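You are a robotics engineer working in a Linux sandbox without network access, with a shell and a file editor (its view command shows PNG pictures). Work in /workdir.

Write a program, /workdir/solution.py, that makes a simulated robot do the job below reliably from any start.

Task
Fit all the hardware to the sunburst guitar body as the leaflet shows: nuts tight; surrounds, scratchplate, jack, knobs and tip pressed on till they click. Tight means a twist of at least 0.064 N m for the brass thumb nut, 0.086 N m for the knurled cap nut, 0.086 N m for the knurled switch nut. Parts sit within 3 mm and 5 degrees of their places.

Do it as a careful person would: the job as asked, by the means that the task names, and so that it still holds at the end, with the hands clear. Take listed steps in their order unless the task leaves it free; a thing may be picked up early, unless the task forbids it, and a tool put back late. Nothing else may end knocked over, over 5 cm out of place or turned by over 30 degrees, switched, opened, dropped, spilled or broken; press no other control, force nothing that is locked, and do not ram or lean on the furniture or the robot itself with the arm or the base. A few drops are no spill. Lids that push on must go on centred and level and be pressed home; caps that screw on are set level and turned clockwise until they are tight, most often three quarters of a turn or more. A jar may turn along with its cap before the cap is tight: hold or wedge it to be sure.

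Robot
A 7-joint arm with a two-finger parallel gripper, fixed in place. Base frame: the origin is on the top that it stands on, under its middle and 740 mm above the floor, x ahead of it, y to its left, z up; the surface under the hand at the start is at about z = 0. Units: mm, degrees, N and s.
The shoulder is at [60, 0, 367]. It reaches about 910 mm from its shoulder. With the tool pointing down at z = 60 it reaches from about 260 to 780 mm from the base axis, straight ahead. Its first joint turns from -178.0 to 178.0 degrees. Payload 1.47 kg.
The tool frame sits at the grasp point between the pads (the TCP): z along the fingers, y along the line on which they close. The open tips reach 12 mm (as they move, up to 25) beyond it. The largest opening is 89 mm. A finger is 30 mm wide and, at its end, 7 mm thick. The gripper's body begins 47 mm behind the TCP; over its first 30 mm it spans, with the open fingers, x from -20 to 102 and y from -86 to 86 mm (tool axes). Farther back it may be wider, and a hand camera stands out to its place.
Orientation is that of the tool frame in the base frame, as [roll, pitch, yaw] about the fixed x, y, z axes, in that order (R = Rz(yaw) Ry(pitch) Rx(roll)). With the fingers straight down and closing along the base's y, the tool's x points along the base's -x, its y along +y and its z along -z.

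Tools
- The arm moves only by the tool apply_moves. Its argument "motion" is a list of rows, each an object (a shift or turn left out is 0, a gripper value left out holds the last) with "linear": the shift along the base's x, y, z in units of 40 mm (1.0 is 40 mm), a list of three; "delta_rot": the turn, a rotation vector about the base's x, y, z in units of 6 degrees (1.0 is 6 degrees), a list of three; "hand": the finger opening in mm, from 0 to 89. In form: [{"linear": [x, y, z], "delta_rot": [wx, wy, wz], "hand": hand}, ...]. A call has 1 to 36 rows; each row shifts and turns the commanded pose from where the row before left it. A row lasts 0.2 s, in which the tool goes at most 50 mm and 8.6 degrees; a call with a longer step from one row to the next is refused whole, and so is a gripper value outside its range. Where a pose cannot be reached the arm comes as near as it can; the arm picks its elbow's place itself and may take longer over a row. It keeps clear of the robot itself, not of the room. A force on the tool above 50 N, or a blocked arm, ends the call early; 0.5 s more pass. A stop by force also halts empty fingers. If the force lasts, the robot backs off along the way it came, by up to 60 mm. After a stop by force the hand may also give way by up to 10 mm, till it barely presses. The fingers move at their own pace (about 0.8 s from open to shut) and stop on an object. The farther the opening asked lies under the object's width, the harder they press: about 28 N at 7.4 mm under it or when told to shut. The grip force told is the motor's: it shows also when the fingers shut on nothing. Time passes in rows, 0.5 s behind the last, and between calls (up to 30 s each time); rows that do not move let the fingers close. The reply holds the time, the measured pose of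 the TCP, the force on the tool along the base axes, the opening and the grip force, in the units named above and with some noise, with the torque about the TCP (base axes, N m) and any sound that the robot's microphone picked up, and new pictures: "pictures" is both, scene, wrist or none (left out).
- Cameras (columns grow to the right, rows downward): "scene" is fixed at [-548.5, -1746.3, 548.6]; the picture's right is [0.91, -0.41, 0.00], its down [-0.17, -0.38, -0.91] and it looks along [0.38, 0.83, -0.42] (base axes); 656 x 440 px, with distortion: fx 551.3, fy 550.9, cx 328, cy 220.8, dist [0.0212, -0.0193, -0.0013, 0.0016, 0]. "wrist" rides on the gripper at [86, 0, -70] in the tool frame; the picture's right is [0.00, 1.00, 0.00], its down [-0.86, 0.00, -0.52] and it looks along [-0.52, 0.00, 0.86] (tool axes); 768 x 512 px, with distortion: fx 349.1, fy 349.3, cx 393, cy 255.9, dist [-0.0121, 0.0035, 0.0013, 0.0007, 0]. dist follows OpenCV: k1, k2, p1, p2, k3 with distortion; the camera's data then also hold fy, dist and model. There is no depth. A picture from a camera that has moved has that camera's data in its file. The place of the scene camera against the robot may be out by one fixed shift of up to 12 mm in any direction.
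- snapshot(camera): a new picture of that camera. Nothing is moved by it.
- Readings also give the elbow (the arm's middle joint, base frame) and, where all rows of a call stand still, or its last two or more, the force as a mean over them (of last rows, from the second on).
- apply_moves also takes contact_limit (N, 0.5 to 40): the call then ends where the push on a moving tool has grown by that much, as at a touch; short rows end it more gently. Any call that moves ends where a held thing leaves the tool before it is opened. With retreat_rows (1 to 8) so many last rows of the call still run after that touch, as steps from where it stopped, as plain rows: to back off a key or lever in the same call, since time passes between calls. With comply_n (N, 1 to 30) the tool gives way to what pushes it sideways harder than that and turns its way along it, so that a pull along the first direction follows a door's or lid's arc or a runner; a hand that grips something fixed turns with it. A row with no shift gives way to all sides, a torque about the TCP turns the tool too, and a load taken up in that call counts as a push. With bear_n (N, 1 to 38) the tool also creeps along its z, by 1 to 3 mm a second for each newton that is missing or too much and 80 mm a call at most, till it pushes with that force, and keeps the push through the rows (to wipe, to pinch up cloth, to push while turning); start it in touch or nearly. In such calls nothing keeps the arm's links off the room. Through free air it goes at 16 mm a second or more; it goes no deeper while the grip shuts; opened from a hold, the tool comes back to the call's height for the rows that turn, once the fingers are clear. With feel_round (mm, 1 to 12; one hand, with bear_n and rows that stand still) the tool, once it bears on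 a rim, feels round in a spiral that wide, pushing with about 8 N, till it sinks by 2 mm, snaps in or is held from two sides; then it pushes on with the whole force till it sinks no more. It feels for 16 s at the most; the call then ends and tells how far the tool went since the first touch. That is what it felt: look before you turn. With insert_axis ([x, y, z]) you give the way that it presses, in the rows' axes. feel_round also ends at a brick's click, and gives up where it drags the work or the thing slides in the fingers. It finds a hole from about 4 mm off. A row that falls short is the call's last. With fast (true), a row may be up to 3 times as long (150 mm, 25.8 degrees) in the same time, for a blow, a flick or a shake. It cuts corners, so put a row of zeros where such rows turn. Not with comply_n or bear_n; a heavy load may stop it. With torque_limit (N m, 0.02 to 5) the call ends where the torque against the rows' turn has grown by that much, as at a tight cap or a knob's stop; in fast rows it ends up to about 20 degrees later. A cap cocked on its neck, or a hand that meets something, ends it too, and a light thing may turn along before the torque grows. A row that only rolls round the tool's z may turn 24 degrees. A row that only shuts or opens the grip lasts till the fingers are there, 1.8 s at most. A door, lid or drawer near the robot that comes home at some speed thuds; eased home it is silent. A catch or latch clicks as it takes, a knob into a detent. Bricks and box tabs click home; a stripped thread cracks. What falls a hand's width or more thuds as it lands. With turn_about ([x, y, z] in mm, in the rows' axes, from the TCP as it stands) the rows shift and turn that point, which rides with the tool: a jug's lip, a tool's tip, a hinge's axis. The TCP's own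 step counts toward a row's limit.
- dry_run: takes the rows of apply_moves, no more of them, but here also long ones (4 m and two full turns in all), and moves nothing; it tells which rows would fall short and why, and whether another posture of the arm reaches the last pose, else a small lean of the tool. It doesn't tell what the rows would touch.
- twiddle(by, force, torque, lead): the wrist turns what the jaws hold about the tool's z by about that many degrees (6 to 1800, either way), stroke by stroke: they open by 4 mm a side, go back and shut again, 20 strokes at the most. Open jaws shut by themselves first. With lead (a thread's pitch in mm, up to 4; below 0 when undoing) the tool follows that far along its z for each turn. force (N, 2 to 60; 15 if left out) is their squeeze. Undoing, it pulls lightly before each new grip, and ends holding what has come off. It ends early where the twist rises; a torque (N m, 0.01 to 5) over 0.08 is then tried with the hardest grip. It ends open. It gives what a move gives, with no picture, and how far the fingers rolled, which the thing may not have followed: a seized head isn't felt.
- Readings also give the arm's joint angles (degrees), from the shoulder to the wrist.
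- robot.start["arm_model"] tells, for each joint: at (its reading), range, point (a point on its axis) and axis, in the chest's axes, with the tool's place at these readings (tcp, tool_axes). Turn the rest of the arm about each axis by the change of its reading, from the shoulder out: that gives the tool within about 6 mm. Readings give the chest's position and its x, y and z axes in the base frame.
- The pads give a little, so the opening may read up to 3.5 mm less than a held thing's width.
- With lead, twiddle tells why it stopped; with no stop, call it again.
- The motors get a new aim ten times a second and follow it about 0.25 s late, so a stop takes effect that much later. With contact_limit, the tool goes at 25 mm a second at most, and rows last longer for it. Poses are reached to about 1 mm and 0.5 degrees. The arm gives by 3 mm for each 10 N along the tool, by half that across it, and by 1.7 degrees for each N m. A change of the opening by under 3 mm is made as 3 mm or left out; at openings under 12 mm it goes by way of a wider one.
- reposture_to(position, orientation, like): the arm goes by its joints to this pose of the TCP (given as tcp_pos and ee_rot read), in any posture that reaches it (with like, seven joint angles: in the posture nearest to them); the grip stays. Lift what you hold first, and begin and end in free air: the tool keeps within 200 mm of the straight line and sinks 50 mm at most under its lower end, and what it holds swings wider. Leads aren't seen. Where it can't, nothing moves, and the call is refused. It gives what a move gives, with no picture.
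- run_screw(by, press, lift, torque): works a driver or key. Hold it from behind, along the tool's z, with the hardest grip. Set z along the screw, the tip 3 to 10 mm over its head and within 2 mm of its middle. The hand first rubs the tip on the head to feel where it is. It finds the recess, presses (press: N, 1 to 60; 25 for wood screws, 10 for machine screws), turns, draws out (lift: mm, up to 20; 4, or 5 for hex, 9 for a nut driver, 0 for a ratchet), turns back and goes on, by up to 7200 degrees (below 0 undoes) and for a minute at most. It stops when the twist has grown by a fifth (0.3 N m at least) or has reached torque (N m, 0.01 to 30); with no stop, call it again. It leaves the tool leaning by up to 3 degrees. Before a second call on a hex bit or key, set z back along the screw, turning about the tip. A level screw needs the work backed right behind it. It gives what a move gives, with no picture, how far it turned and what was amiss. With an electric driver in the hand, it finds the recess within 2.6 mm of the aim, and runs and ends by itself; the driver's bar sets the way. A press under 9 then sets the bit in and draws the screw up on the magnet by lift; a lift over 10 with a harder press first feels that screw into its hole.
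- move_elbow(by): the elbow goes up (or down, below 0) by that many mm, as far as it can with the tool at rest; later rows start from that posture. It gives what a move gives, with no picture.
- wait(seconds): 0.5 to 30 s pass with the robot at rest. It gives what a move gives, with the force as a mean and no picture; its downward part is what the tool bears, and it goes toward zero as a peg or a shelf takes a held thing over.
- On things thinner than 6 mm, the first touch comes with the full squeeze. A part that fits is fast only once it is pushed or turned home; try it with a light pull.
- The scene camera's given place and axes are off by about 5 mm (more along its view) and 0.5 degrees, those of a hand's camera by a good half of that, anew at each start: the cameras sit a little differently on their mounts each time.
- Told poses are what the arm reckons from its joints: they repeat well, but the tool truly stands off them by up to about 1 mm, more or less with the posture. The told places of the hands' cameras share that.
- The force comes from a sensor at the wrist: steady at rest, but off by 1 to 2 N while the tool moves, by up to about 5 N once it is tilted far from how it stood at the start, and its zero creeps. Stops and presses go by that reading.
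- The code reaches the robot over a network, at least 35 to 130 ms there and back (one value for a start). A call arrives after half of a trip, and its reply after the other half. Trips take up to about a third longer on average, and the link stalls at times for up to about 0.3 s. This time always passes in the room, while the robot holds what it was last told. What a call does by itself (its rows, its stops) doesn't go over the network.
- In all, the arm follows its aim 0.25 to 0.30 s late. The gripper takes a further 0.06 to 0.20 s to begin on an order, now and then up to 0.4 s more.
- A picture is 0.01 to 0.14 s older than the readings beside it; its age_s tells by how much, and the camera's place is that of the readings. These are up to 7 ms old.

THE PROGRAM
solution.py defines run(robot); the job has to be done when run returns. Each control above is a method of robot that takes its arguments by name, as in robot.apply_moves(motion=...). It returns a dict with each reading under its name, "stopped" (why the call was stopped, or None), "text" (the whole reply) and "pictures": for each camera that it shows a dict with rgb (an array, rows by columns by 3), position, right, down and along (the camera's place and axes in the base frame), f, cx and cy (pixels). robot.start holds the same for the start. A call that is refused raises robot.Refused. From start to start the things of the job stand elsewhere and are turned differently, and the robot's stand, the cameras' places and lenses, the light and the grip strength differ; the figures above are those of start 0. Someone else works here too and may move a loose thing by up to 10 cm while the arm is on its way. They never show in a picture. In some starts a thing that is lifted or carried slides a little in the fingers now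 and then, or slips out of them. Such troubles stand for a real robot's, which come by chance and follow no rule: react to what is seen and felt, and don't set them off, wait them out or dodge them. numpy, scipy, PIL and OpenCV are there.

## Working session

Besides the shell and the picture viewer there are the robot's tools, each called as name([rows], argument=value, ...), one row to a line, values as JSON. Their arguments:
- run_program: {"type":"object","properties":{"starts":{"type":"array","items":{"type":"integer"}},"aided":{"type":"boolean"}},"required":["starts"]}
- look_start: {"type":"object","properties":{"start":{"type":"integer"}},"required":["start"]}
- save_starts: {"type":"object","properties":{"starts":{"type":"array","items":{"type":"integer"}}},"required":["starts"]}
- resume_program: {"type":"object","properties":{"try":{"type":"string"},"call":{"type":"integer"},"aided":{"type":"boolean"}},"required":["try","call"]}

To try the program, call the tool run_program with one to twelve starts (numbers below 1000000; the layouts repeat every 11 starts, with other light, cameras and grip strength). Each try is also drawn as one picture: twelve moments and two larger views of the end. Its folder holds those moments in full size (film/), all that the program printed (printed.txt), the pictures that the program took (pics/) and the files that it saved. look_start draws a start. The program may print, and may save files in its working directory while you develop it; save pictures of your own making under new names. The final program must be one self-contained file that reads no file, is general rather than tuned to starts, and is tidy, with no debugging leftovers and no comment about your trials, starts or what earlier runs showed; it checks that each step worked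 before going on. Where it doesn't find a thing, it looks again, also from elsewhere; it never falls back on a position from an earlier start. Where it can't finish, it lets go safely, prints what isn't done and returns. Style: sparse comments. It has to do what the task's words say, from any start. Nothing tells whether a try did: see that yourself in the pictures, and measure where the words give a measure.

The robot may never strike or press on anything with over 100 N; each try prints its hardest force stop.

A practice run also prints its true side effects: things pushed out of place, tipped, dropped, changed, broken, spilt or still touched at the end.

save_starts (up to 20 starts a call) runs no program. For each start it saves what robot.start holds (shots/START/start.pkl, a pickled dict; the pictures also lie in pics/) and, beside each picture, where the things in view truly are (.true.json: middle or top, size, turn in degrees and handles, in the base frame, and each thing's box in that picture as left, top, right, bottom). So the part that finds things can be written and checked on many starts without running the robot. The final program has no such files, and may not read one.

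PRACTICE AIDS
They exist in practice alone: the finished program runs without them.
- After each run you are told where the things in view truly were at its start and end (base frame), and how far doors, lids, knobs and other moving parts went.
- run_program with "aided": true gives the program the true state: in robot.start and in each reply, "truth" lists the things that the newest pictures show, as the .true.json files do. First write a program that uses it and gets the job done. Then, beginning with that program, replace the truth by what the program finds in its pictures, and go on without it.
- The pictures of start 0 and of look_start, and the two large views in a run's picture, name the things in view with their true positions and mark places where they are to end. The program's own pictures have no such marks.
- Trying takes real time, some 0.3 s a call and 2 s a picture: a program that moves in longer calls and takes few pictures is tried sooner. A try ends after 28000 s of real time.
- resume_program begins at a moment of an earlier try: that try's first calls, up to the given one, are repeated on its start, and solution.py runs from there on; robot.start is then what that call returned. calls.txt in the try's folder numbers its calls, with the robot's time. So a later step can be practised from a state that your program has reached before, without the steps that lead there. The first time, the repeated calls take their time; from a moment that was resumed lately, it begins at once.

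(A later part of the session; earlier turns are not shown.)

```bash
cd /workdir; cat src/f_bench.py
```

```text
# ---------------------------------------------------------------- the bench
# Its frame is that of the guitar as first found, lowered to the bench top.

def easel(x0, x1):
    x, t = np.meshgrid(np.linspace(x0, x1, 45), np.linspace(0, 1, 35))
    face = np.stack([x, 155 + 193 * t, 268 * t], -1)
    return np.vstack([face.reshape(-1, 3)] + [face[::2, i] * [1, 1, k] for i in (0, -1) for k in (0.1, 0.3, 0.5, 0.7, 0.85)])


def hollowed(skin):
    for outline in CAVITIES:
        skin = np.vstack([skin[~within(skin, outline)], prism(0, -16, outline, 3), level(resample(outline, 2)[0], -8)])
    return skin


STAND = np.vstack(STAND_BLOCKS)
BACK_WALL, LEFT_WALL, EASEL = 356., -520., easel(-211, 226)
MAT, LEAFLET, CARTONS = box(412, 312, 14, -1), box(440, 212, 7, 255), box(240, 125, 562, 298)
PLUGS, LEADS, LANE = [box(150, 34, 604, v) for v in (-159, 3)], box(200, 196, 585, -78), box(200, 280, -290)
FURNITURE = np.vstack([EASEL, easel(690, 1100), prism(0, 45, CARTONS, 8), prism(0, 60, box(300, 330, 875, -10), 15)]
                      + [prism(0, 22, outline, 5) for outline in PLUGS])
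MAT_SKIN, BODY_SKIN = prism(0, 3, MAT, 3), hollowed(prism(3 - TOP, 0, BODY, 3))
TRAY_PLACE = flat(369.4, -48.5, 0)


def mast_gap(links):
    return np.linalg.norm(links[:, :2] - MAST, axis=1).min() - 95


def ring(side, radius, z):
    return flat(*SHOULDER[:2], 0, np.clip(side, -110, 95)) @ Pose((radius, 0, z), pointing(0))


class Bench:
    """What is known to be where, and how the arm gets about among it."""

    def __init__(self, arm):
        self.arm, self.fixed, self.easel = arm, STAND, STAND[:0]
        self.frame = self.body = self.tray = self.held = None
        self.loose, self.fitted, self.trail, self.dead_ends = [], [], [], []

    def settle(self, body):
        self.body, self.frame = body, flat(*body.p[:2], 0, body.yaw)
        self.fixed, self.easel = np.vstack([STAND, self.frame(FURNITURE)]), self.frame(EASEL)

    def mounted(self):
        """What stands on the guitar, in its frame."""
        return FIXTURES + [(seat.kind.shape, seat.place) for seat in self.fitted]

    def things(self, without=None):
        return [thing for thing in self.loose + [self.tray] if thing and thing is not without]

    def cloud(self, point, radius, without=None, body=None):
        """Points on everything near that point."""
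        body = body or self.body
        cloud = np.vstack([self.fixed, self.frame(MAT_SKIN), body(BODY_SKIN)] + [thing.skin for thing in self.things(without)]
                          + [body(pose(shape.skin)) for shape, pose in self.mounted()])
        return cloud[np.linalg.norm((cloud - point)[:, :2], axis=1) < radius]

    def bulk(self):
        """Points on the big things, the guitar counted with its hardware."""
        if self.body is None:
            return self.fixed
        return np.vstack([self.fixed, self.body(BODY_SKIN[::7] + [0, 0, 30])])

    @contextlib.contextmanager
    def holding(self, part):
        """Plans as if the hand held this part."""
        held, self.held = self.held, part
        try:
            yield
        finally:
            self.held = held

    def wall_gap(self, points):
        if self.frame is None:
            return 99.
        u, v, _ = self.frame.local(points).T
        return min(u.min() - LEFT_WALL, BACK_WALL - v.max())

    def hand_gaps(self, pose, width, *clouds):
        """How far the hand, with what it holds, stays off the bench top, the walls and each cloud."""
        boxes = np.vstack([hand_boxes(width), finger_boxes(width)])
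        corners = pose(box_corners(boxes))
        if self.held:
            skin = self.held.skin
            corners = np.vstack([corners, pose(skin[::5])])
            skin[:, 1] = np.abs(skin[:, 1])
            boxes = np.vstack([boxes, [[skin.min(0), skin.max(0)]]])
        near = [cloud[np.linalg.norm(cloud - pose([0, 0, -110]), axis=1) < 240] for cloud in clouds]
        return vec(corners[:, 2].min(), self.wall_gap(corners), *[box_gap(pose.local(cloud), boxes) for cloud in near])

    def hand_gap(self, pose, width, cloud, floor=30.):
        return (self.hand_gaps(pose, width, cloud) - (floor, 0, 0)).min()

    def easel_gap(self, pose, width):
        """The hand's gap to the leaflet's easel and to the walls."""
        return self.hand_gaps(pose, width, self.easel)[1:].min()

    def arm_gap(self, links):
        if np.unwrap(np.arctan2(*(links[:, :2] - MAST).T[::-1])).min() < math.radians(-160):
            return -99.
        gap = min(mast_gap(links), np.linalg.norm(links[-4:] - SHOULDER, axis=1).min() - 120, links[4:, 2].min() - 100)
        if self.frame is not None:
            _, v, z = self.frame.local(links).T
            gap = min(gap, self.wall_gap(links) - 60, np.maximum(z - 268, 0.58 * z - 0.81 * (v - 155)).min() - 60)
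        return gap

    def stance(self, *poses):
        """Joint angles for the first pose, from which the arm stays clear on its way through the others."""
        arm, best, most = self.arm, None, -12.
        for swing in (0, 40, -40, 100, 140, -100, -140, 200):
            first = joints = arm.posture(poses[0], swing)
            gap = -99 if first is None or any(np.abs(first - end).max() < 12 for end in self.dead_ends) else 99
            for pose in poses if gap > 0 else ():
                before, joints = joints, arm.solve(pose, joints)
                if joints is None or joints[3] > (176 if best is not None or not swing else 165):
                    gap = -99
                    break
                gap = min(gap, self.arm_gap(arm.links(joints)[1]), 70 - np.abs(joints - before).max())
            if gap > most + 5:
                best, most = first, gap
            if most > 10 or (best is None and swing == -40 and gap == -99 and azimuth(poses[0].p) < 100):
                break
        return best

    def swing_check(self):
        """A test of whether the arm keeps off everything while its joints run evenly from one posture to another.

        A gap may be as small as at either end; that to the light easel has to grow with the way gone.
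        """
        arm, cloud = self.arm, self.bulk()

        @functools.cache
        def stage(joints):
            pose, links = arm.links(vec(*joints))
            return pose.p, vec(*self.hand_gaps(pose, arm.width, cloud, self.easel), self.arm_gap(links))

        def clear(start, end):
            ends, count = [stage(tuple(start)), stage(tuple(end))], 2 + int(np.abs(end - start).max() / 5)
            (a, _), (b, _) = ends
            for n in sorted(range(1, count), key=lambda n: (-(n & -n), n)):
                point, gaps = stage(tuple(start + (end - start) * n / count))
                least = np.minimum(*[there - 4 + vec(0, 0, 0, 0.2, 0) * norm(point - p) for p, there in ends])
                if (norm(np.cross(point - a, unit(b - a + 1e-3))) > 170 or point[2] < min(a[2], b[2]) - 35
                        or (gaps < np.minimum((55, 25, 25, 55, 0), least)).any()):
                    return False
            return True

        return clear

    def waypoints(self, *ends):
        """Stops in free air between two (joints, pose): drawn back from either, and on rings round the robot."""
        arm, stops = self.arm, []
        here, there = (azimuth(pose.p) for _, pose in ends)
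        for joints, pose in ends:
            side, frame = azimuth(pose.p), self.frame or Pose()
            aside = frame.R @ (np.sign(frame.local(pose.p)[0]) * 60, -30, 40) if side < 100 else turn(Z, side - 50) @ (100, 0, 40)
            for step in (70 * Z, 160 * Z, 130 * unit(ring(side, 390, 300).p - pose.p), frame.R @ (0, -110, 70), aside):
                stops.append((arm.solve(pose.shifted(step), joints), pose.shifted(step)))
            if abs(joints[2]) > 30:
                for pose in (ring(near, 460, 190) for near in min(side, 95) + vec(0, -40, 40)):
                    stops += [(arm.posture(pose, swing * np.sign(joints[2])), pose) for swing in (0, 100)]
        for pose in (ring(side, 390, z) for side in (here, (here + there) / 2, there) for z in (220, 380)):
            stops.append((arm.posture(pose), pose))
        cloud = self.bulk()
        return [(joints, pose) for joints, pose in stops if joints is not None and joints[3] < 176
                and self.hand_gap(pose, arm.width, cloud) > 25 and self.arm_gap(arm.links(joints)[1]) > -12]

    def route(self, goal, joints, refused):
        """The shortest clear chain of (joints, pose) from here to the goal, without the refused legs; or None."""
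        clear, stops = self.swing_check(), [(joints, goal), (self.arm.joints, self.arm.pose)]

        def length(a, b):
            return np.abs(stops[a][0] - stops[b][0]).max() + 60 * (a != b)

        queue, reached = [(0., 0., (1, 0))], {0}
        while queue:
            _, gone, chain = heapq.heappop(queue)
            start, end = stops[chain[0]][0], stops[chain[1]][0]
            if chain[0] not in reached and not any(np.abs(leg - (start, end)).max() < 6 for leg in refused) and clear(start, end):
                if chain[0] == 1:
                    return [stops[n] for n in chain[1:]]
                reached.add(chain[0])
            elif len(stops) == 2:
                stops += self.waypoints(*stops[::-1])
                chain, gone = (0,), 0.
                if len(stops) == 2:
                    break
            else:
                continue
            for n in set(range(len(stops))) - reached:
                far = gone + length(n, chain[0])
                heapq.heappush(queue, (far + length(n, 1), far, (n,) + chain))
        return None

    def follow(self, goal, joints):
        """Takes the best route to the goal that the arm accepts."""
        arm, refused, stalls = self.arm, [], self.arm.stalls
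        while len(refused) < 6 and arm.stalls == stalls:
            stops = self.route(goal, joints, refused)
            if not stops:
                break
            for stop in stops:
                here = arm.joints, arm.pose
                if not arm.jump(*stop):
                    refused.append(vec(here[0], stop[0]))
                    break
                self.trail = self.trail[-12:] + [here]
            else:
                return True
        return False

    def retrace(self, cramped):
        """Goes back the way that the arm came, for as long as its posture is cramped."""
        arm = self.arm
        while self.trail and cramped():
            joints, pose = self.trail.pop()
            if self.hand_gap(pose, arm.width, self.bulk()) > 15 and self.swing_check()(arm.joints, joints):
                arm.jump(joints, pose)

    def twisted(self):
        return abs(self.arm.joints[2]) > 40 or abs(self.arm.joints[4]) > 80

    def untwist(self):
        """Gets out of a twisted posture: the way it came or, failing that, straight into the open."""
        arm = self.arm
        self.retrace(self.twisted)
        if self.twisted() and mast_gap(arm.links(arm.joints)[1]) > 30:
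            open_air = ring(azimuth(arm.pose.p), 420, 320)
            poses = Pose((*arm.pose.p[:2], 320), arm.pose.R), Pose(open_air.p, arm.pose.R), open_air
            if all(self.easel_gap(pose, arm.width) > 25 for pose in poses):
                arm.move(*poses, stride=5, contact_limit=15)

    def travel(self, goal, joints=None):
        """Goes through free air to the goal; tells whether it got there."""
        arm = self.arm
        joints = self.stance(goal) if joints is None else joints
        if joints is None:
            return False
        self.retrace(lambda: mast_gap(arm.links(arm.joints)[1]) < 30)
        if self.follow(goal, joints):
            return True
        if self.twisted():
            self.untwist()
            return self.follow(goal, joints)
        return False

    def in_sight(self, eye, target):
        cloud, way = self.fixed, unit(eye - target)
        along = (cloud - target) @ way
        between = (along > 15) & (along < norm(eye - target))
        return not (np.linalg.norm(cloud[between] - target - along[between, None] * way, axis=1) < 14).any()

    def look_at(self, target, distance, wishes, unlike=()):
        """A picture of the target from the first of the wished (roll, slant) pairs that the arm can take."""
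        cloud = self.bulk()
        for roll, slant in wishes:
            pose = viewpoint(target, distance, azimuth(target) + roll, slant)
            eye = pose(View.NOMINAL.p)
            if (all(angle(eye - target, view.pose.p - target) > 22 for view in unlike) and self.easel_gap(pose, self.arm.width) > 35
                    and self.hand_gap(pose, self.arm.width, cloud) > 20 and self.in_sight(eye, target) and self.travel(pose)):
                return self.arm.look()
        return None

    def look_round(self, target, distance, rolls, slant=30):
        """Pictures of the target from several sides, as near to these as the arm can get."""
        views = []
        for roll in rolls:
            wishes = sorted(itertools.product(range(-165, 166, 15), range(10, 61, 10)),
                            key=lambda wish: abs(wrap(wish[0] - roll)) + 2 * abs(wish[1] - slant))
            view = self.look_at(target, distance, wishes, views) or self.look_at(target, distance + 90, wishes, views)
            views += [view] * bool(view)
        return views
```

```bash
cd /workdir; cat src/e_arm.py
```

```text
# ---------------------------------------------------------------- the arm

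def pointing(yaw, lean=0.):
    """Fingers down, the camera on the side of that heading; a lean swings the tips to that side."""
    return turn(Z, yaw) @ turn(Y, -lean) @ np.diag([1., -1, -1])


def facing(R):
    """The heading and the lean that pointing would need to turn the tool so."""
    return heading(np.cross(Z, R[:, 1])), math.degrees(math.atan2(R[2, 0], -R[2, 2]))


def azimuth(point):
    return heading(point - SHOULDER)


def viewpoint(target, distance, yaw, slant):
    """The tool's pose from which the camera sees the target from that heading, so far off the vertical."""
    R = pointing(yaw, 31.2 - slant)
    return Pose(target - R @ (View.NOMINAL.p + View.NOMINAL.axis * distance), R)


def finger_boxes(width, shut=None):
    """Lower and upper corners of the blocks that one finger fills as it closes from width to shut."""
    shut = width if shut is None else shut
    tip, inner, outer = reach(min(max(shut, 18), width)), shut / 2, width / 2
    return vec([(-15, inner, tip - 20), (15, outer + 7, tip)], [(-15.5, inner, tip - 44), (15.5, outer + 13, tip - 16)])


def hand_boxes(width):
    return vec([(-19, 0, -50), (19, width / 2 + 23, reach(width) - 42)], [(-22, 0, -80), (102, 50, -52)],
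               [(-22, 0, -80), (22, min(86, width / 2 + 50), -40)], [(-40, 0, -150), (102, 55, -77)],
               [(-46, 0, -290), (46, 46, -150)])


def box_gap(points, boxes):
    """How far the nearest point lies outside the boxes and their mirror images; below zero, how deep inside."""
    if not len(points):
        return 99.
    q = np.array([points[:, 0], np.abs(points[:, 1]), points[:, 2]], np.float32)
    boxes = boxes.astype(np.float32)[..., None]
    out = np.maximum(boxes[:, 0] - q, q - boxes[:, 1])
    deepest = out.max(1).min()
    return float(deepest if deepest < 0 else np.sqrt((np.maximum(out, 0) ** 2).sum(1).min()))


def box_corners(boxes):
    corners = boxes[:, list(itertools.product((0, 1), repeat=3)), [0, 1, 2]].reshape(-1, 3)
    return np.vstack([corners, corners * [1, -1, 1]])


class Arm:
    def __init__(self, robot):
        self.robot, self.clicks, self.blocks, self.stalls = robot, 0, 0, 0
        self.read(robot.start)
        self.mount = np.zeros(6)
        model, chest = robot.start['arm_model'], vec(*robot.start['chest position'])
        self.home, self.limits = np.array(model['at']), np.array(model['range'])
        self.pivots, self.axes = model['point'] + chest, unit(np.array(model['axis']))
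        self.home_pose = Pose(model['tcp'] + chest, np.array(model['tool_axes']).T)

    def read(self, reply):
        self.reply = reply
        self.pose = Pose(reply['tcp_pos'], Rotation.from_euler('xyz', reply['ee_rot'], degrees=True).as_matrix())
        self.joints, self.width = np.array(reply['joint angles']), reply['width']
        self.force = np.array(reply.get('mean force', reply['wrist_force']))
        self.clicks += bool(re.search('heard:.*(snap|click)', reply.get('text', '')))
        self.blocks += 'blocked' in (reply.get('stopped') or '')
        self.stalls += bool(reply.get('stopped'))
        return reply

    def forward(self, joints):
        """The tool's pose, the joints' pivots and axes, and how the tool moves with each joint."""
        moved, pivots, axes = Pose(), [], []
        for pivot, axis, change in zip(self.pivots, self.axes, joints - self.home):
            pivots.append(moved(pivot))
            axes.append(moved.R @ axis)
            R = from_rotvec(axis * change)
            moved = moved @ Pose(pivot - R @ pivot, R)
        pose, pivots, axes = moved @ self.home_pose, np.array(pivots), np.array(axes)
        return pose, pivots, axes, np.vstack([np.cross(axes, pose.p - pivots).T / 200, axes.T])

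    def solve(self, pose, joints, elbow=None):
        """Joint angles near these for the pose, or None. Elbow is a direction, and how far along it the elbow should lie."""
        for count in range(0 if elbow else 8, 36):
            at, pivots, axes, slope = self.forward(joints)
            error = np.r_[(pose.p - at.p) / 200, cv2.Rodrigues(pose.R @ at.R.T)[0].ravel()]
            if count < 8:
                error = np.r_[error, (elbow[1] - (pivots[3] - SHOULDER) @ elbow[0]) / 200]
                slope = np.vstack([slope, np.cross(axes, pivots[3] - pivots) @ elbow[0] / 200 * (np.arange(7) < 3)])
            elif np.abs(error).max() < 2e-3:
                return joints
            step = slope.T @ np.linalg.solve(slope @ slope.T + 1e-3 * np.eye(len(error)), error)
            joints = np.clip(joints + np.degrees(step) / max(1, np.abs(step).max() / 0.4), *(self.limits + [4, -4]).T)
        return None

    def posture(self, pose, swing=0.):
        """Joint angles for the pose with the elbow up and so far to the right, and the forearm little twisted; or None."""
        side, bend = azimuth(pose.p - 200 * pose.axis), np.clip(swing / 2, -60, 60)
        roll, found = np.clip(wrap(side - facing(pose.R)[0] + bend / 2), -170, 170), []
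        for wrist in (55, -30):
            joints = self.solve(pose, vec(side - bend, 15 + abs(swing) / 10, bend, 120, -bend, wrist, roll), (turn(Z, side - 90) @ X, swing))
            if joints is not None and abs(joints[4]) < 125 and abs(joints[2]) < 50 + 0.7 * abs(swing):
                found.append(joints)
            if found and abs(found[-1][4]) < 80:
                break
        return min(found, key=lambda joints: abs(joints[4]), default=None)

    def links(self, joints):
        """The tool's pose and points along the middle of the arm."""
        pose, pivots, axes, _ = self.forward(joints)
        knots = vec(pivots[1], pivots[2], pivots[3], pivots[4] - 342 * axes[4], pivots[4], pivots[6] - 97 * axes[6])
        return pose, np.vstack([np.linspace(a, b, 2 + int(norm(b - a) / 40))[1:] for a, b in zip(knots, knots[1:])])

    @staticmethod
    def rows(start, poses, stride=45., swivel=8.4):
        rows = []
        for pose in poses:
            shift, spin = pose.p - start.p, rotvec(pose.R @ start.R.T)
            count = max(1, math.ceil(norm(shift) / stride), math.ceil(norm(spin) / swivel))
            rows += [{'linear': (shift / count / 40).tolist(), 'delta_rot': (spin / count / 6).tolist()}
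                     for _ in range(count)]
            start = pose
        return rows

    def move(self, *poses, stride=45., **options):
        """Goes through the poses in straight lines; tells whether it got to the last."""
        rows = self.rows(self.pose, poses, stride)
        for i in range(0, len(rows), 36):
            if self.read(self.robot.apply_moves(motion=rows[i:i + 36], **options))['stopped']:
                return False
        return norm(poses[-1].p - self.pose.p) + 2 * norm(rotvec(poses[-1].R @ self.pose.R.T)) < 8

    def rise(self, height):
        return self.move(self.pose.shifted(Z * height), stride=20)

    def lift(self, z, force=15.):
        """Goes straight up to that height, or till it meets something."""
        self.touch(self.pose.shifted(Z * max(z - self.pose.p[2], 0)), force, 5)

    def haul(self, step):
        """Shifts the tool against a load, under which it lags behind its aim, and ends relaxed."""
        start, sent, way = self.pose.p, 0., unit(step)
        for _ in range(3):
            rest = min((start + step - self.pose.p) @ way, norm(step) + 25 - sent)
            if rest > 2:
                self.move(self.pose.shifted(way * rest), stride=5, contact_limit=36)
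                sent += rest
                if self.reply['stopped']:
                    return
        self.move(self.pose.shifted(self.pose.p - start - way * sent), stride=6)

    def hand(self, opening):
        self.read(self.robot.apply_moves(motion=[{'hand': float(np.clip(opening, 0, 89))}]))

    def touch(self, goal, force=4., stride=2.):
        """Goes slowly to the goal, or till it meets something."""
        return self.move(goal, stride=stride, contact_limit=force)

    def feel(self):
        """Feels round under the tool for a way further down."""
        self.read(self.robot.apply_moves(motion=[{}] * 3, bear_n=8, feel_round=4, insert_axis=[0, 0, -1]))

    def grind(self, force, *angles):
        """Turns the tool to each of these angles in turn while it bears down with that force."""
        self.move(*[Pose(self.pose.p, turn(Z, a) @ self.pose.R) for a in angles], bear_n=force)

    def twist(self, degrees, pitch, torque):
        """Turns a nut clockwise; tells whether it came tight."""
        return 'twist' in (self.read(self.robot.twiddle(by=degrees, force=15, lead=pitch, torque=torque))['stopped'] or '')

    def jump(self, joints, pose):
        """Goes by the joints to a pose that these angles reach."""
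        try:
            reply = self.robot.reposture_to(position=pose.p.tolist(), like=joints.tolist(),
                                            orientation=Rotation.from_matrix(pose.R).as_euler('xyz', degrees=True).tolist())
        except self.robot.Refused:
            return False
        return not self.read(reply)['stopped']

    def look(self):
        """A picture with the arm at rest."""
        picture = self.read(self.robot.apply_moves(motion=[{}], pictures='wrist'))['pictures']['wrist']
        return View(picture, self.width, self.mount)
```

```bash
cd /workdir; cat src/h_grips.py src/i_hand.py
```

```text
# ---------------------------------------------------------------- choosing grips

LEANS = (-34, 70)
STEADY_RADIUS = 280  # nearer to the shoulder the folded arm can't turn a nut smoothly


class Grip:
    """The tool's pose in a part's frame. A skew grip turns the part by that much as it closes.

    Where the part is to be laid down anew, lean tells how to hold the tool then.
    """

    def __init__(self, tool, opening, bite, cost, lean, skew):
        self.tool, self.opening, self.bite, self.cost, self.lean, self.skew = tool, opening, bite, cost, lean, skew

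    def on(self, part):
        tool = part.pose @ self.tool
        pivot = Pose(tool([0, 0, reach(self.opening)]))
        return pivot @ Pose(R=turn(Z, self.skew)) @ pivot.inv() @ tool


class Way:
    """Poses that lead from free air to a goal, the joint angles for the first, and the opening that there is room for."""

    def __init__(self, poses, joints, opening):
        self.poses, self.joints, self.opening, self.top, self.goal = poses, joints, opening, poses[0], poses[-1]


def finger_room(tool, boxes, cloud):
    """The fingers' gap to anything, and their gap to what stands beside them."""
    points = tool.local(cloud)
    points = points[(np.abs(points - [0, 0, 5]) < [30, boxes[:, 1, 1].max() + 12, 40]).all(1)]
    return min(box_gap(points, boxes), tool(box_corners(boxes))[:, 2].min()), box_gap(points - 5 * tool.R[2], boxes)


def layings(part, side, pitch, lean):
    """Leans of the tool for laying down a part that is gripped at this turn of the tool, with their costs; upright is best."""
    aims, most = [(pitch, min(part.kind.topple / 2, 20), 0)], LEANS[1]
    if part.kind.righting == BY_THE_ENDS:
        aims = [(pitch + (90 if side else -90), 12, 0)]
    elif part.kind.righting == END_OVER_END:
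        aims, most = [(pitch + 108, 4, 0)], 75
    elif part.pose.tilt > 135:
        aims += [(wrap(pitch + quarter), 12, 12) for quarter in (90, -90)]
    options = [(np.clip(aim + off * slack, LEANS[0], most), aim, slack, cost) for aim, slack, cost in aims for off in (0, 0.6, -0.6)]
    return [(laid, cost + 5 * abs(aim - laid) / slack + abs(laid) / 30) for laid, aim, slack, cost in options
            if abs(aim - laid) <= slack] + [(lean, 25)]


def holds(part, side, pitch, lean, plain):
    """Places of the pads on the part at this turn of the tool, the firmest first: (cost, tool, bite, lean for laying)."""
    kind, band, found = part.kind, part.kind.band, []
    middle, tip, R = band.line.mean(0), reach(band.width), pointing(side, pitch)
    depths = middle[2] - np.arange(kind.tips[0], kind.tips[1] + 0.1, 0.75) if plain else np.arange(-5.25, 11, 1.25)
    corners = box_corners(finger_boxes(band.width))
    lays = [(0, 0)] if plain else layings(part, side, pitch, lean)
    ups = vec(*[pointing(0, laid)[2] for laid, _ in lays])
    for offset, depth in itertools.product(kind.pinch[1:] if plain else (0, -4, 4, -8, 8, -12, 12), depths):
        tool = Pose(middle + R @ (-offset, 0, depth - tip), R)
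        line = tool.local(band.line)
        bites = (tip - line[:, 2])[(np.abs(line[:, 0]) < 13.5) & (line[:, 2] < tip - 0.2)]
        length = len(bites) * norm(band.line[1] - band.line[0])
        if length > 1 and bites.max() > min(2.5, 0.55 * norm(band.line[-1] - band.line[0])):
            falls = np.zeros(1) if plain else (tool.local(part.shape.points) @ ups.T).min(0) - (corners @ ups.T).min(0)
            costs = [(cost + 0.6 * max(fall + 1, 0), laid) for (laid, cost), fall in zip(lays, falls) if fall < (2 if kind.topple < 40 else 7)]
            if costs:
                cost, laid = min(costs)
                found.append((cost - 0.7 * min(length, 7) - min(bites.max(), 5) + 0.15 * abs(offset), tool, bites.max(), laid))
    return sorted(found, key=lambda hold: hold[0])


def grips(part, cloud, plain):
    """Yields grips with room for the fingers, the best first. Plain grips are those for fitting it."""
    band, queue, order = part.kind.band, [], itertools.count()
    cloud = cloud[np.linalg.norm(cloud - part.centre, axis=1) < part.shape.radius + 70]
    slides = {band.slide * share * side for share in (0, 0.5, 1) + (1.4, 1.8) * (not plain) for side in (1, -1)}
    skews = (0, 12, -12, 24, -24, 36, -36) if part.kind.period and not plain else (0,)
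    pitches = part.kind.pinch[:1] if plain else range(-180, 180, 5 if 50 < part.pose.tilt < 130 else 10)
    for side, pitch in itertools.product(band.sides, pitches):
        R = part.pose.R @ pointing(side, pitch)
        yaw, lean = facing(R)
        if LEANS[0] - 1 < lean < LEANS[1] + 1 and abs(R[2, 1]) < 0.26:
            options = holds(part, side, pitch, lean, plain)
            for slide, skew in itertools.product(slides, skews) if options else ():
                base = abs(wrap(yaw - azimuth(part.centre))) / 70 + abs(lean) / 30 + 12 * abs(R[2, 1]) + 0.08 * abs(slide) + 0.4 * abs(skew)
                heapq.heappush(queue, (base + options[0][0], next(order), base, options, turn(Z, side) @ X * slide, skew))
    while queue:
        _, _, base, options, *place = heapq.heappop(queue)
        if isinstance(options, Grip):
            yield options
            continue
        (shift, skew), best = place, None
        span = band.width / math.cos(math.radians(skew)) + 30 * math.tan(math.radians(abs(skew)))
        for cost, tool, bite, laid in options:
            if best and base + cost > best.cost:
                break
            for margin, extra in ((4.5, 0), (2.5, 3)):
                grip = Grip(tool.shifted(shift), span + 2 * margin, bite, base + cost + extra, laid, skew)
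                if grip.opening < 89:
                    gap, beside = finger_room(grip.on(part), finger_boxes(grip.opening, band.width), cloud)
                    grip.cost += 1.5 * max(4 - beside, 0)
                    if gap > 0.55 and beside > 1.2 and (not best or grip.cost < best.cost):
                        best = grip
        if best:
            heapq.heappush(queue, (best.cost, next(order), 0, best))


class Planner(Scout):
    shifts = 0

    def way_down(self, tool, opening, cloud, margin=4., detours=False):
        """The way to the tool's pose: straight down or, with detours, in from one side; None if there is none."""
        boxes, bulk = hand_boxes(opening), self.bulk()
        high = cloud[cloud[:, 2] > tool.p[2] + 8]

        def free(pose):
            return (min(box_gap(pose.local(cloud), boxes), pose(box_corners(boxes))[:, 2].min()) > margin
                    and self.hand_gap(pose, opening, high, -20) > margin)

        if not free(tool) or self.stance(tool) is None:
            return None
        asides = [turn(Z, azimuth(tool.p) + side) @ X * far for far in (25, 55) for side in (0, 45, -45, 90, -90, 135, -135, 180)]
        for aside in [0 * X] + asides * detours:
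            rises = (rise for rise in range(55, 200, 15) if self.hand_gap(tool.shifted(aside + Z * rise), opening, bulk) > 24)
            poses = [tool.shifted(aside + Z * next(rises, 90)), tool]
            if aside.any():
                poses[1:1] = tool.shifted(aside + Z * 28), tool.shifted(Z * 28)
            if self.easel_gap(poses[0], opening) > 22 and all(
                    free(a.shifted((b.p - a.p) * share)) for a, b in zip(poses, poses[1:]) for share in (0, 0.25, 0.5, 0.75)):
                joints = self.stance(*poses)
                if joints is not None:
                    return Way(poses, joints, opening)
        return None

    def way_to_seat(self, seat, tool, body=None):
        """The way that brings a part to its seat, in the best of its turns. The tool's pose is given in the part's frame."""
        body, kind = body or self.body, seat.kind
        place, opening = body @ seat.place, kind.band.width + (4 if kind.name == 'battery' else 9)
        if seat.thread and norm((place.p - SHOULDER)[:2]) < STEADY_RADIUS:
            return None
        cloud, options = self.cloud(place.p, 330, body=body), []
        boxes = finger_boxes(opening, kind.band.width)
        for spin in range(0, 360, kind.period or 15):
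            goal = Pose(place.p + Z * seat.drop, place.R @ turn(Z, spin)) @ tool
            sweep = [Pose(goal.p, turn(Z, a) @ goal.R) for a in np.unique(np.linspace(-1.1, 1.1, 5) * seat.sweep)]
            beside = min(finger_room(pose, boxes, cloud)[1] for pose in sweep)
            if beside > 1.2:
                options.append((abs(wrap(facing(goal.R)[0] - azimuth(place.p))) / 50 + max(5 - beside, 0), goal, sweep))
        with self.holding(Part(kind, tool.inv())):
            for _, goal, sweep in sorted(options, key=lambda option: option[0]):
                way = self.way_down(goal, opening, cloud)
                if way and all(self.hand_gap(pose, opening, self.fixed, -20) > 5 and self.stance(pose) is not None for pose in sweep):
                    return way
        return None

    def way_to_press(self, point, opening, body=None):
        """The way that sets the fingertips on that point of the guitar; open fingers stand across the guitar."""
        body = body or self.body
        cloud = self.cloud(point, 330, body=body)
        yaws = body.yaw + np.arange(0, 360, 180 if opening else 30)
        for yaw in sorted(yaws, key=lambda yaw: abs(wrap(yaw - azimuth(point)))):
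            way = self.way_down(Pose(point + Z * reach(opening), pointing(yaw)), opening, cloud)
            if way:
                return way
        return None

    def picks(self, part, plain):
        """Yields grips on the part, the best first, each with the way to it."""
        cloud = self.cloud(part.centre, 330, part)
        for grip in grips(part, cloud, plain) if part.pose.tilt < 1 or not plain else ():
            way = self.way_down(grip.on(part), grip.opening, cloud, detours=True)
            if way:
                yield grip, way

    def clear_spots(self, part):
        """Free places on the bench that the arm reaches with ease: near ones first, unless shifting hasn't helped so far."""
        spots = plane(self.frame, (-410, 520), (-370, 240), 0, 20).reshape(-1, 3)
        radius = np.linalg.norm((spots - SHOULDER)[:, :2], axis=1)
        spots = spots[(radius > 280) & (radius < 600) & [abs(azimuth(spot)) < 112 for spot in spots]]
        cloud = np.vstack([self.cloud(SHOULDER, 800, part)] + [self.frame(level(inside(area, 8), 0)) for area in (LEADS, LANE)])
        room = cKDTree(cloud[:, :2]).query(spots[:, :2])[0] - part.shape.radius * (1.7 if part.kind.righting == END_OVER_END else 1)
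        cost = (np.abs(np.linalg.norm(spots - part.centre, axis=1) - 100 * max(self.shifts - 1, 0)) + 12 * np.maximum(55 - room, 0)
                + 3 * np.maximum(220 - cKDTree(self.easel[:, :2]).query(spots[:, :2])[0], 0))
        return [spots[n] for n in np.argsort(cost) if room[n] > 28]

    def way_to_spot(self, part, held, lean):
        """The way for laying the part down on a free place. Held is its pose in the tool's frame."""
        width = part.kind.band.width
        with self.holding(Part(part.kind, held)):
            for spot in self.clear_spots(part)[:80:4]:
                cloud = self.cloud(spot, 330, part)
                for roll in (90, -90, 45, -45, 0, 135, -135):
                    R = pointing(azimuth(spot) + roll, lean)
                    tool = Pose(R=turn(R @ held.R @ Y, 53 * (part.kind.righting == SIDEWAYS)) @ R)
                    laid = Part(part.kind, tool @ held)
                    lowest = min(laid.foot, tool(box_corners(finger_boxes(width)))[:, 2].min())
                    tool = tool.shifted(spot - laid.centre * [1, 1, 0] - Z * lowest)
                    way = self.way_down(tool, *(width + 6, cloud, 0) if part.kind.righting == SIDEWAYS else (width + 18, cloud, 6))
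                    if way:
                        return way
        return None

    def riders(self, part):
        """The loose parts that lie on this one."""
        return [other for other in self.loose if other is not part and other.centre[2] > part.centre[2]
                and sum(part.shape.holds(part.pose.local(other.skin - Z * depth)).sum() for depth in (2, 4, 6, 9, 12)) > 8]

    def neighbours(self, part):
        tree = cKDTree(part.skin[:, :2])
        gaps = [(tree.query(other.skin[:, :2])[0].min(), other) for other in self.loose if other is not part]
        return [other for gap, other in sorted(gaps, key=lambda pair: pair[0]) if gap < 25]

    def plan_shift(self, part):
        """A grip, and the way to it, with which the part can be laid down elsewhere."""
        picks = itertools.islice(self.picks(part, False), 30)
        return next(((grip, way) for grip, way in picks if self.way_to_spot(part, grip.tool.inv(), grip.lean)), None)


# ---------------------------------------------------------------- taking, carrying and laying down

class Handler(Planner):
    def go(self, way):
        if not self.travel(way.top, way.joints):
            self.dead_ends.append(way.joints)
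            self.check_grip()
            raise Setback('the way is barred')
        self.check_grip()

    def check_grip(self):
        if self.held and self.arm.width < self.held.kind.band.width - 5:
            self.lose()
            raise Setback('the part has left the fingers')

    def lose(self):
        self.fallen += (self.held.kind.upright,)
        self.lost, self.held = self.arm.pose(self.held.centre), None

    def descend(self, way, goal, force=4., beyond=0.):
        """Follows the way to a goal near its own, or till it meets something; tells how far above the goal it ends."""
        arm = self.arm
        poses = [Pose(pose.p + goal.p - way.goal.p, goal.R) for pose in way.poses[1:-1]]
        if arm.pose.p[2] > goal.p[2] + 12:
            poses.append(goal.shifted(Z * 9))
        if not poses or arm.move(*poses, stride=5, contact_limit=force + 2):
            arm.touch(goal.shifted(-Z * beyond), force)
        return arm.pose.p[2] - goal.p[2]

    def leave(self, way):
        """Goes back along the way, from wherever on it the tool is. What doesn't come along is let go."""
        arm, here = self.arm, self.arm.pose
        offset = (here.p - way.goal.p) * [1, 1, 0] * (norm((here.p - way.goal.p)[:2]) < 12)
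        poses = [Pose(pose.p + offset, here.R) for pose in way.poses[-2::-1] if pose.p[2] > here.p[2] - 1]
        if not poses or arm.move(*poses, stride=5, contact_limit=8):
            return self.check_grip()
        self.check_grip()
        held = self.held
        if held:
            self.lose()
            arm.hand(way.opening)
        arm.lift(way.top.p[2], 25)
        if held:
            raise Setback(f'the {held.kind.name} is stuck')

    def take(self, part, grip, way):
        arm, width = self.arm, part.kind.band.width
        arm.hand(grip.opening)
        self.go(way)
        view, others = arm.look(), [(other.shape, other.pose) for other in self.things(part)]
        if len(view.outline(part.shape, part.pose, others)[0]) > 25:
            pose, score = fit(part.shape, part.pose, [view], (7, 5, 3, 2), PLANAR, others, (1.,) * 6)
            if score < 0.5 * part.score or norm(pose.p - part.pose.p) > 4:
                raise Setback(f'the {part.kind.name} is no longer there')
            part.pose = pose
        goal = grip.on(part)
        if self.descend(way, goal, beyond=1.5 * (part.kind.tips[0] < 0 and part.pose.tilt < 1)) > max(grip.bite - 2, 2):
            self.leave(way)
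            raise Setback(f'the fingers met something above the {part.kind.name}')
        miss = goal.local(arm.pose.p) * [1, 0, 1]
        arm.hand(width - 8)
        if not width - 5 < arm.width < width + 3.5:
            arm.hand(grip.opening)
            self.leave(way)
            raise Setback(f'the fingers missed the {part.kind.name}')
        self.loose.remove(part)
        self.held = Part(part.kind, grip.tool.inv().shifted(-miss))
        self.leave(way)

    def lay(self, lean):
        """Lays the held part on a free place. One that is set on its edge there falls over as the fingers draw back."""
        arm, held = self.arm, self.held
        part = Part(held.kind, arm.pose @ held.pose)
        way = self.way_to_spot(part, held.pose, lean)
        if not way:
            raise GiveUp(f'there is no room for the {held.kind.name}')
        self.go(way)
        self.descend(way, way.goal, 3, beyond=3)
        self.check_grip()
        part.pose, part.merit, self.held = arm.pose @ held.pose, 9., None
        self.loose.append(part)
        if held.kind.righting == SIDEWAYS:
            arm.touch(arm.pose.shifted(Z * 2.5))
        arm.hand(way.opening)
        if held.kind.righting == SIDEWAYS:
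            arm.touch(arm.pose.shifted(unit(part.pose.R @ X * [1, 1, 0]) * 24), 8)
        elif lean > LEANS[1]:
            arm.touch(arm.pose.shifted(-50 * arm.pose.axis), 8, 5)
        arm.lift(way.top.p[2])

    def shift(self, *parts):
        """Lays the first of these parts that can be gripped on a free place, as upright as can be."""
        for part in parts:
            if self.plan_shift(part):
                part = part if part is self.seen else self.inspect(part)
                plan = part and self.plan_shift(part)
                if not plan:
                    raise Setback('a part has moved')
                self.take(part, *plan)
                return self.lay(plan[0].lean)
        raise Setback(f'the fingers have no room at the {parts[0].kind.name}')

    def fetch(self, seat):
        """Takes a part for the seat in a plain grip, and gives the way to the seat. What hinders is laid aside first."""
        misfits = 0
        for self.shifts in range(7):
            part = self.locate(seat.kind)
            riders, grip = self.riders(part), None
            for grip, way in itertools.islice(() if riders or part.kind.righting else self.picks(part, True), 12):
                onward = self.way_to_seat(seat, grip.tool)
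                if onward:
                    self.take(part, grip, way)
                    return onward
            misfits += bool(grip)
            if misfits == 2:
                raise OutOfReach(f'the place of the {seat.kind.name} is out of reach')
            self.shift(*riders or [part] + self.neighbours(part))
        raise Setback(f'the {seat.kind.name} does not lie right')

    def see_held(self, view):
        """Finds how the part sits in the fingers; tells whether that is still about as it was taken."""
        held, tool = self.held, self.arm.pose
        free = np.kron(np.eye(2), tool.R.T)[[0, 1, 2, 4, 5] if held.kind.period else [0, 1, 2]]
        pose, score = fit(held.shape, tool @ held.pose, [view], (6, 4, 3, 2, 2), free, stiffness=(2, 2, 12, 15, 15, 15))
        held.pose, held.score = tool.inv() @ pose, score
        return score > 0.2
```

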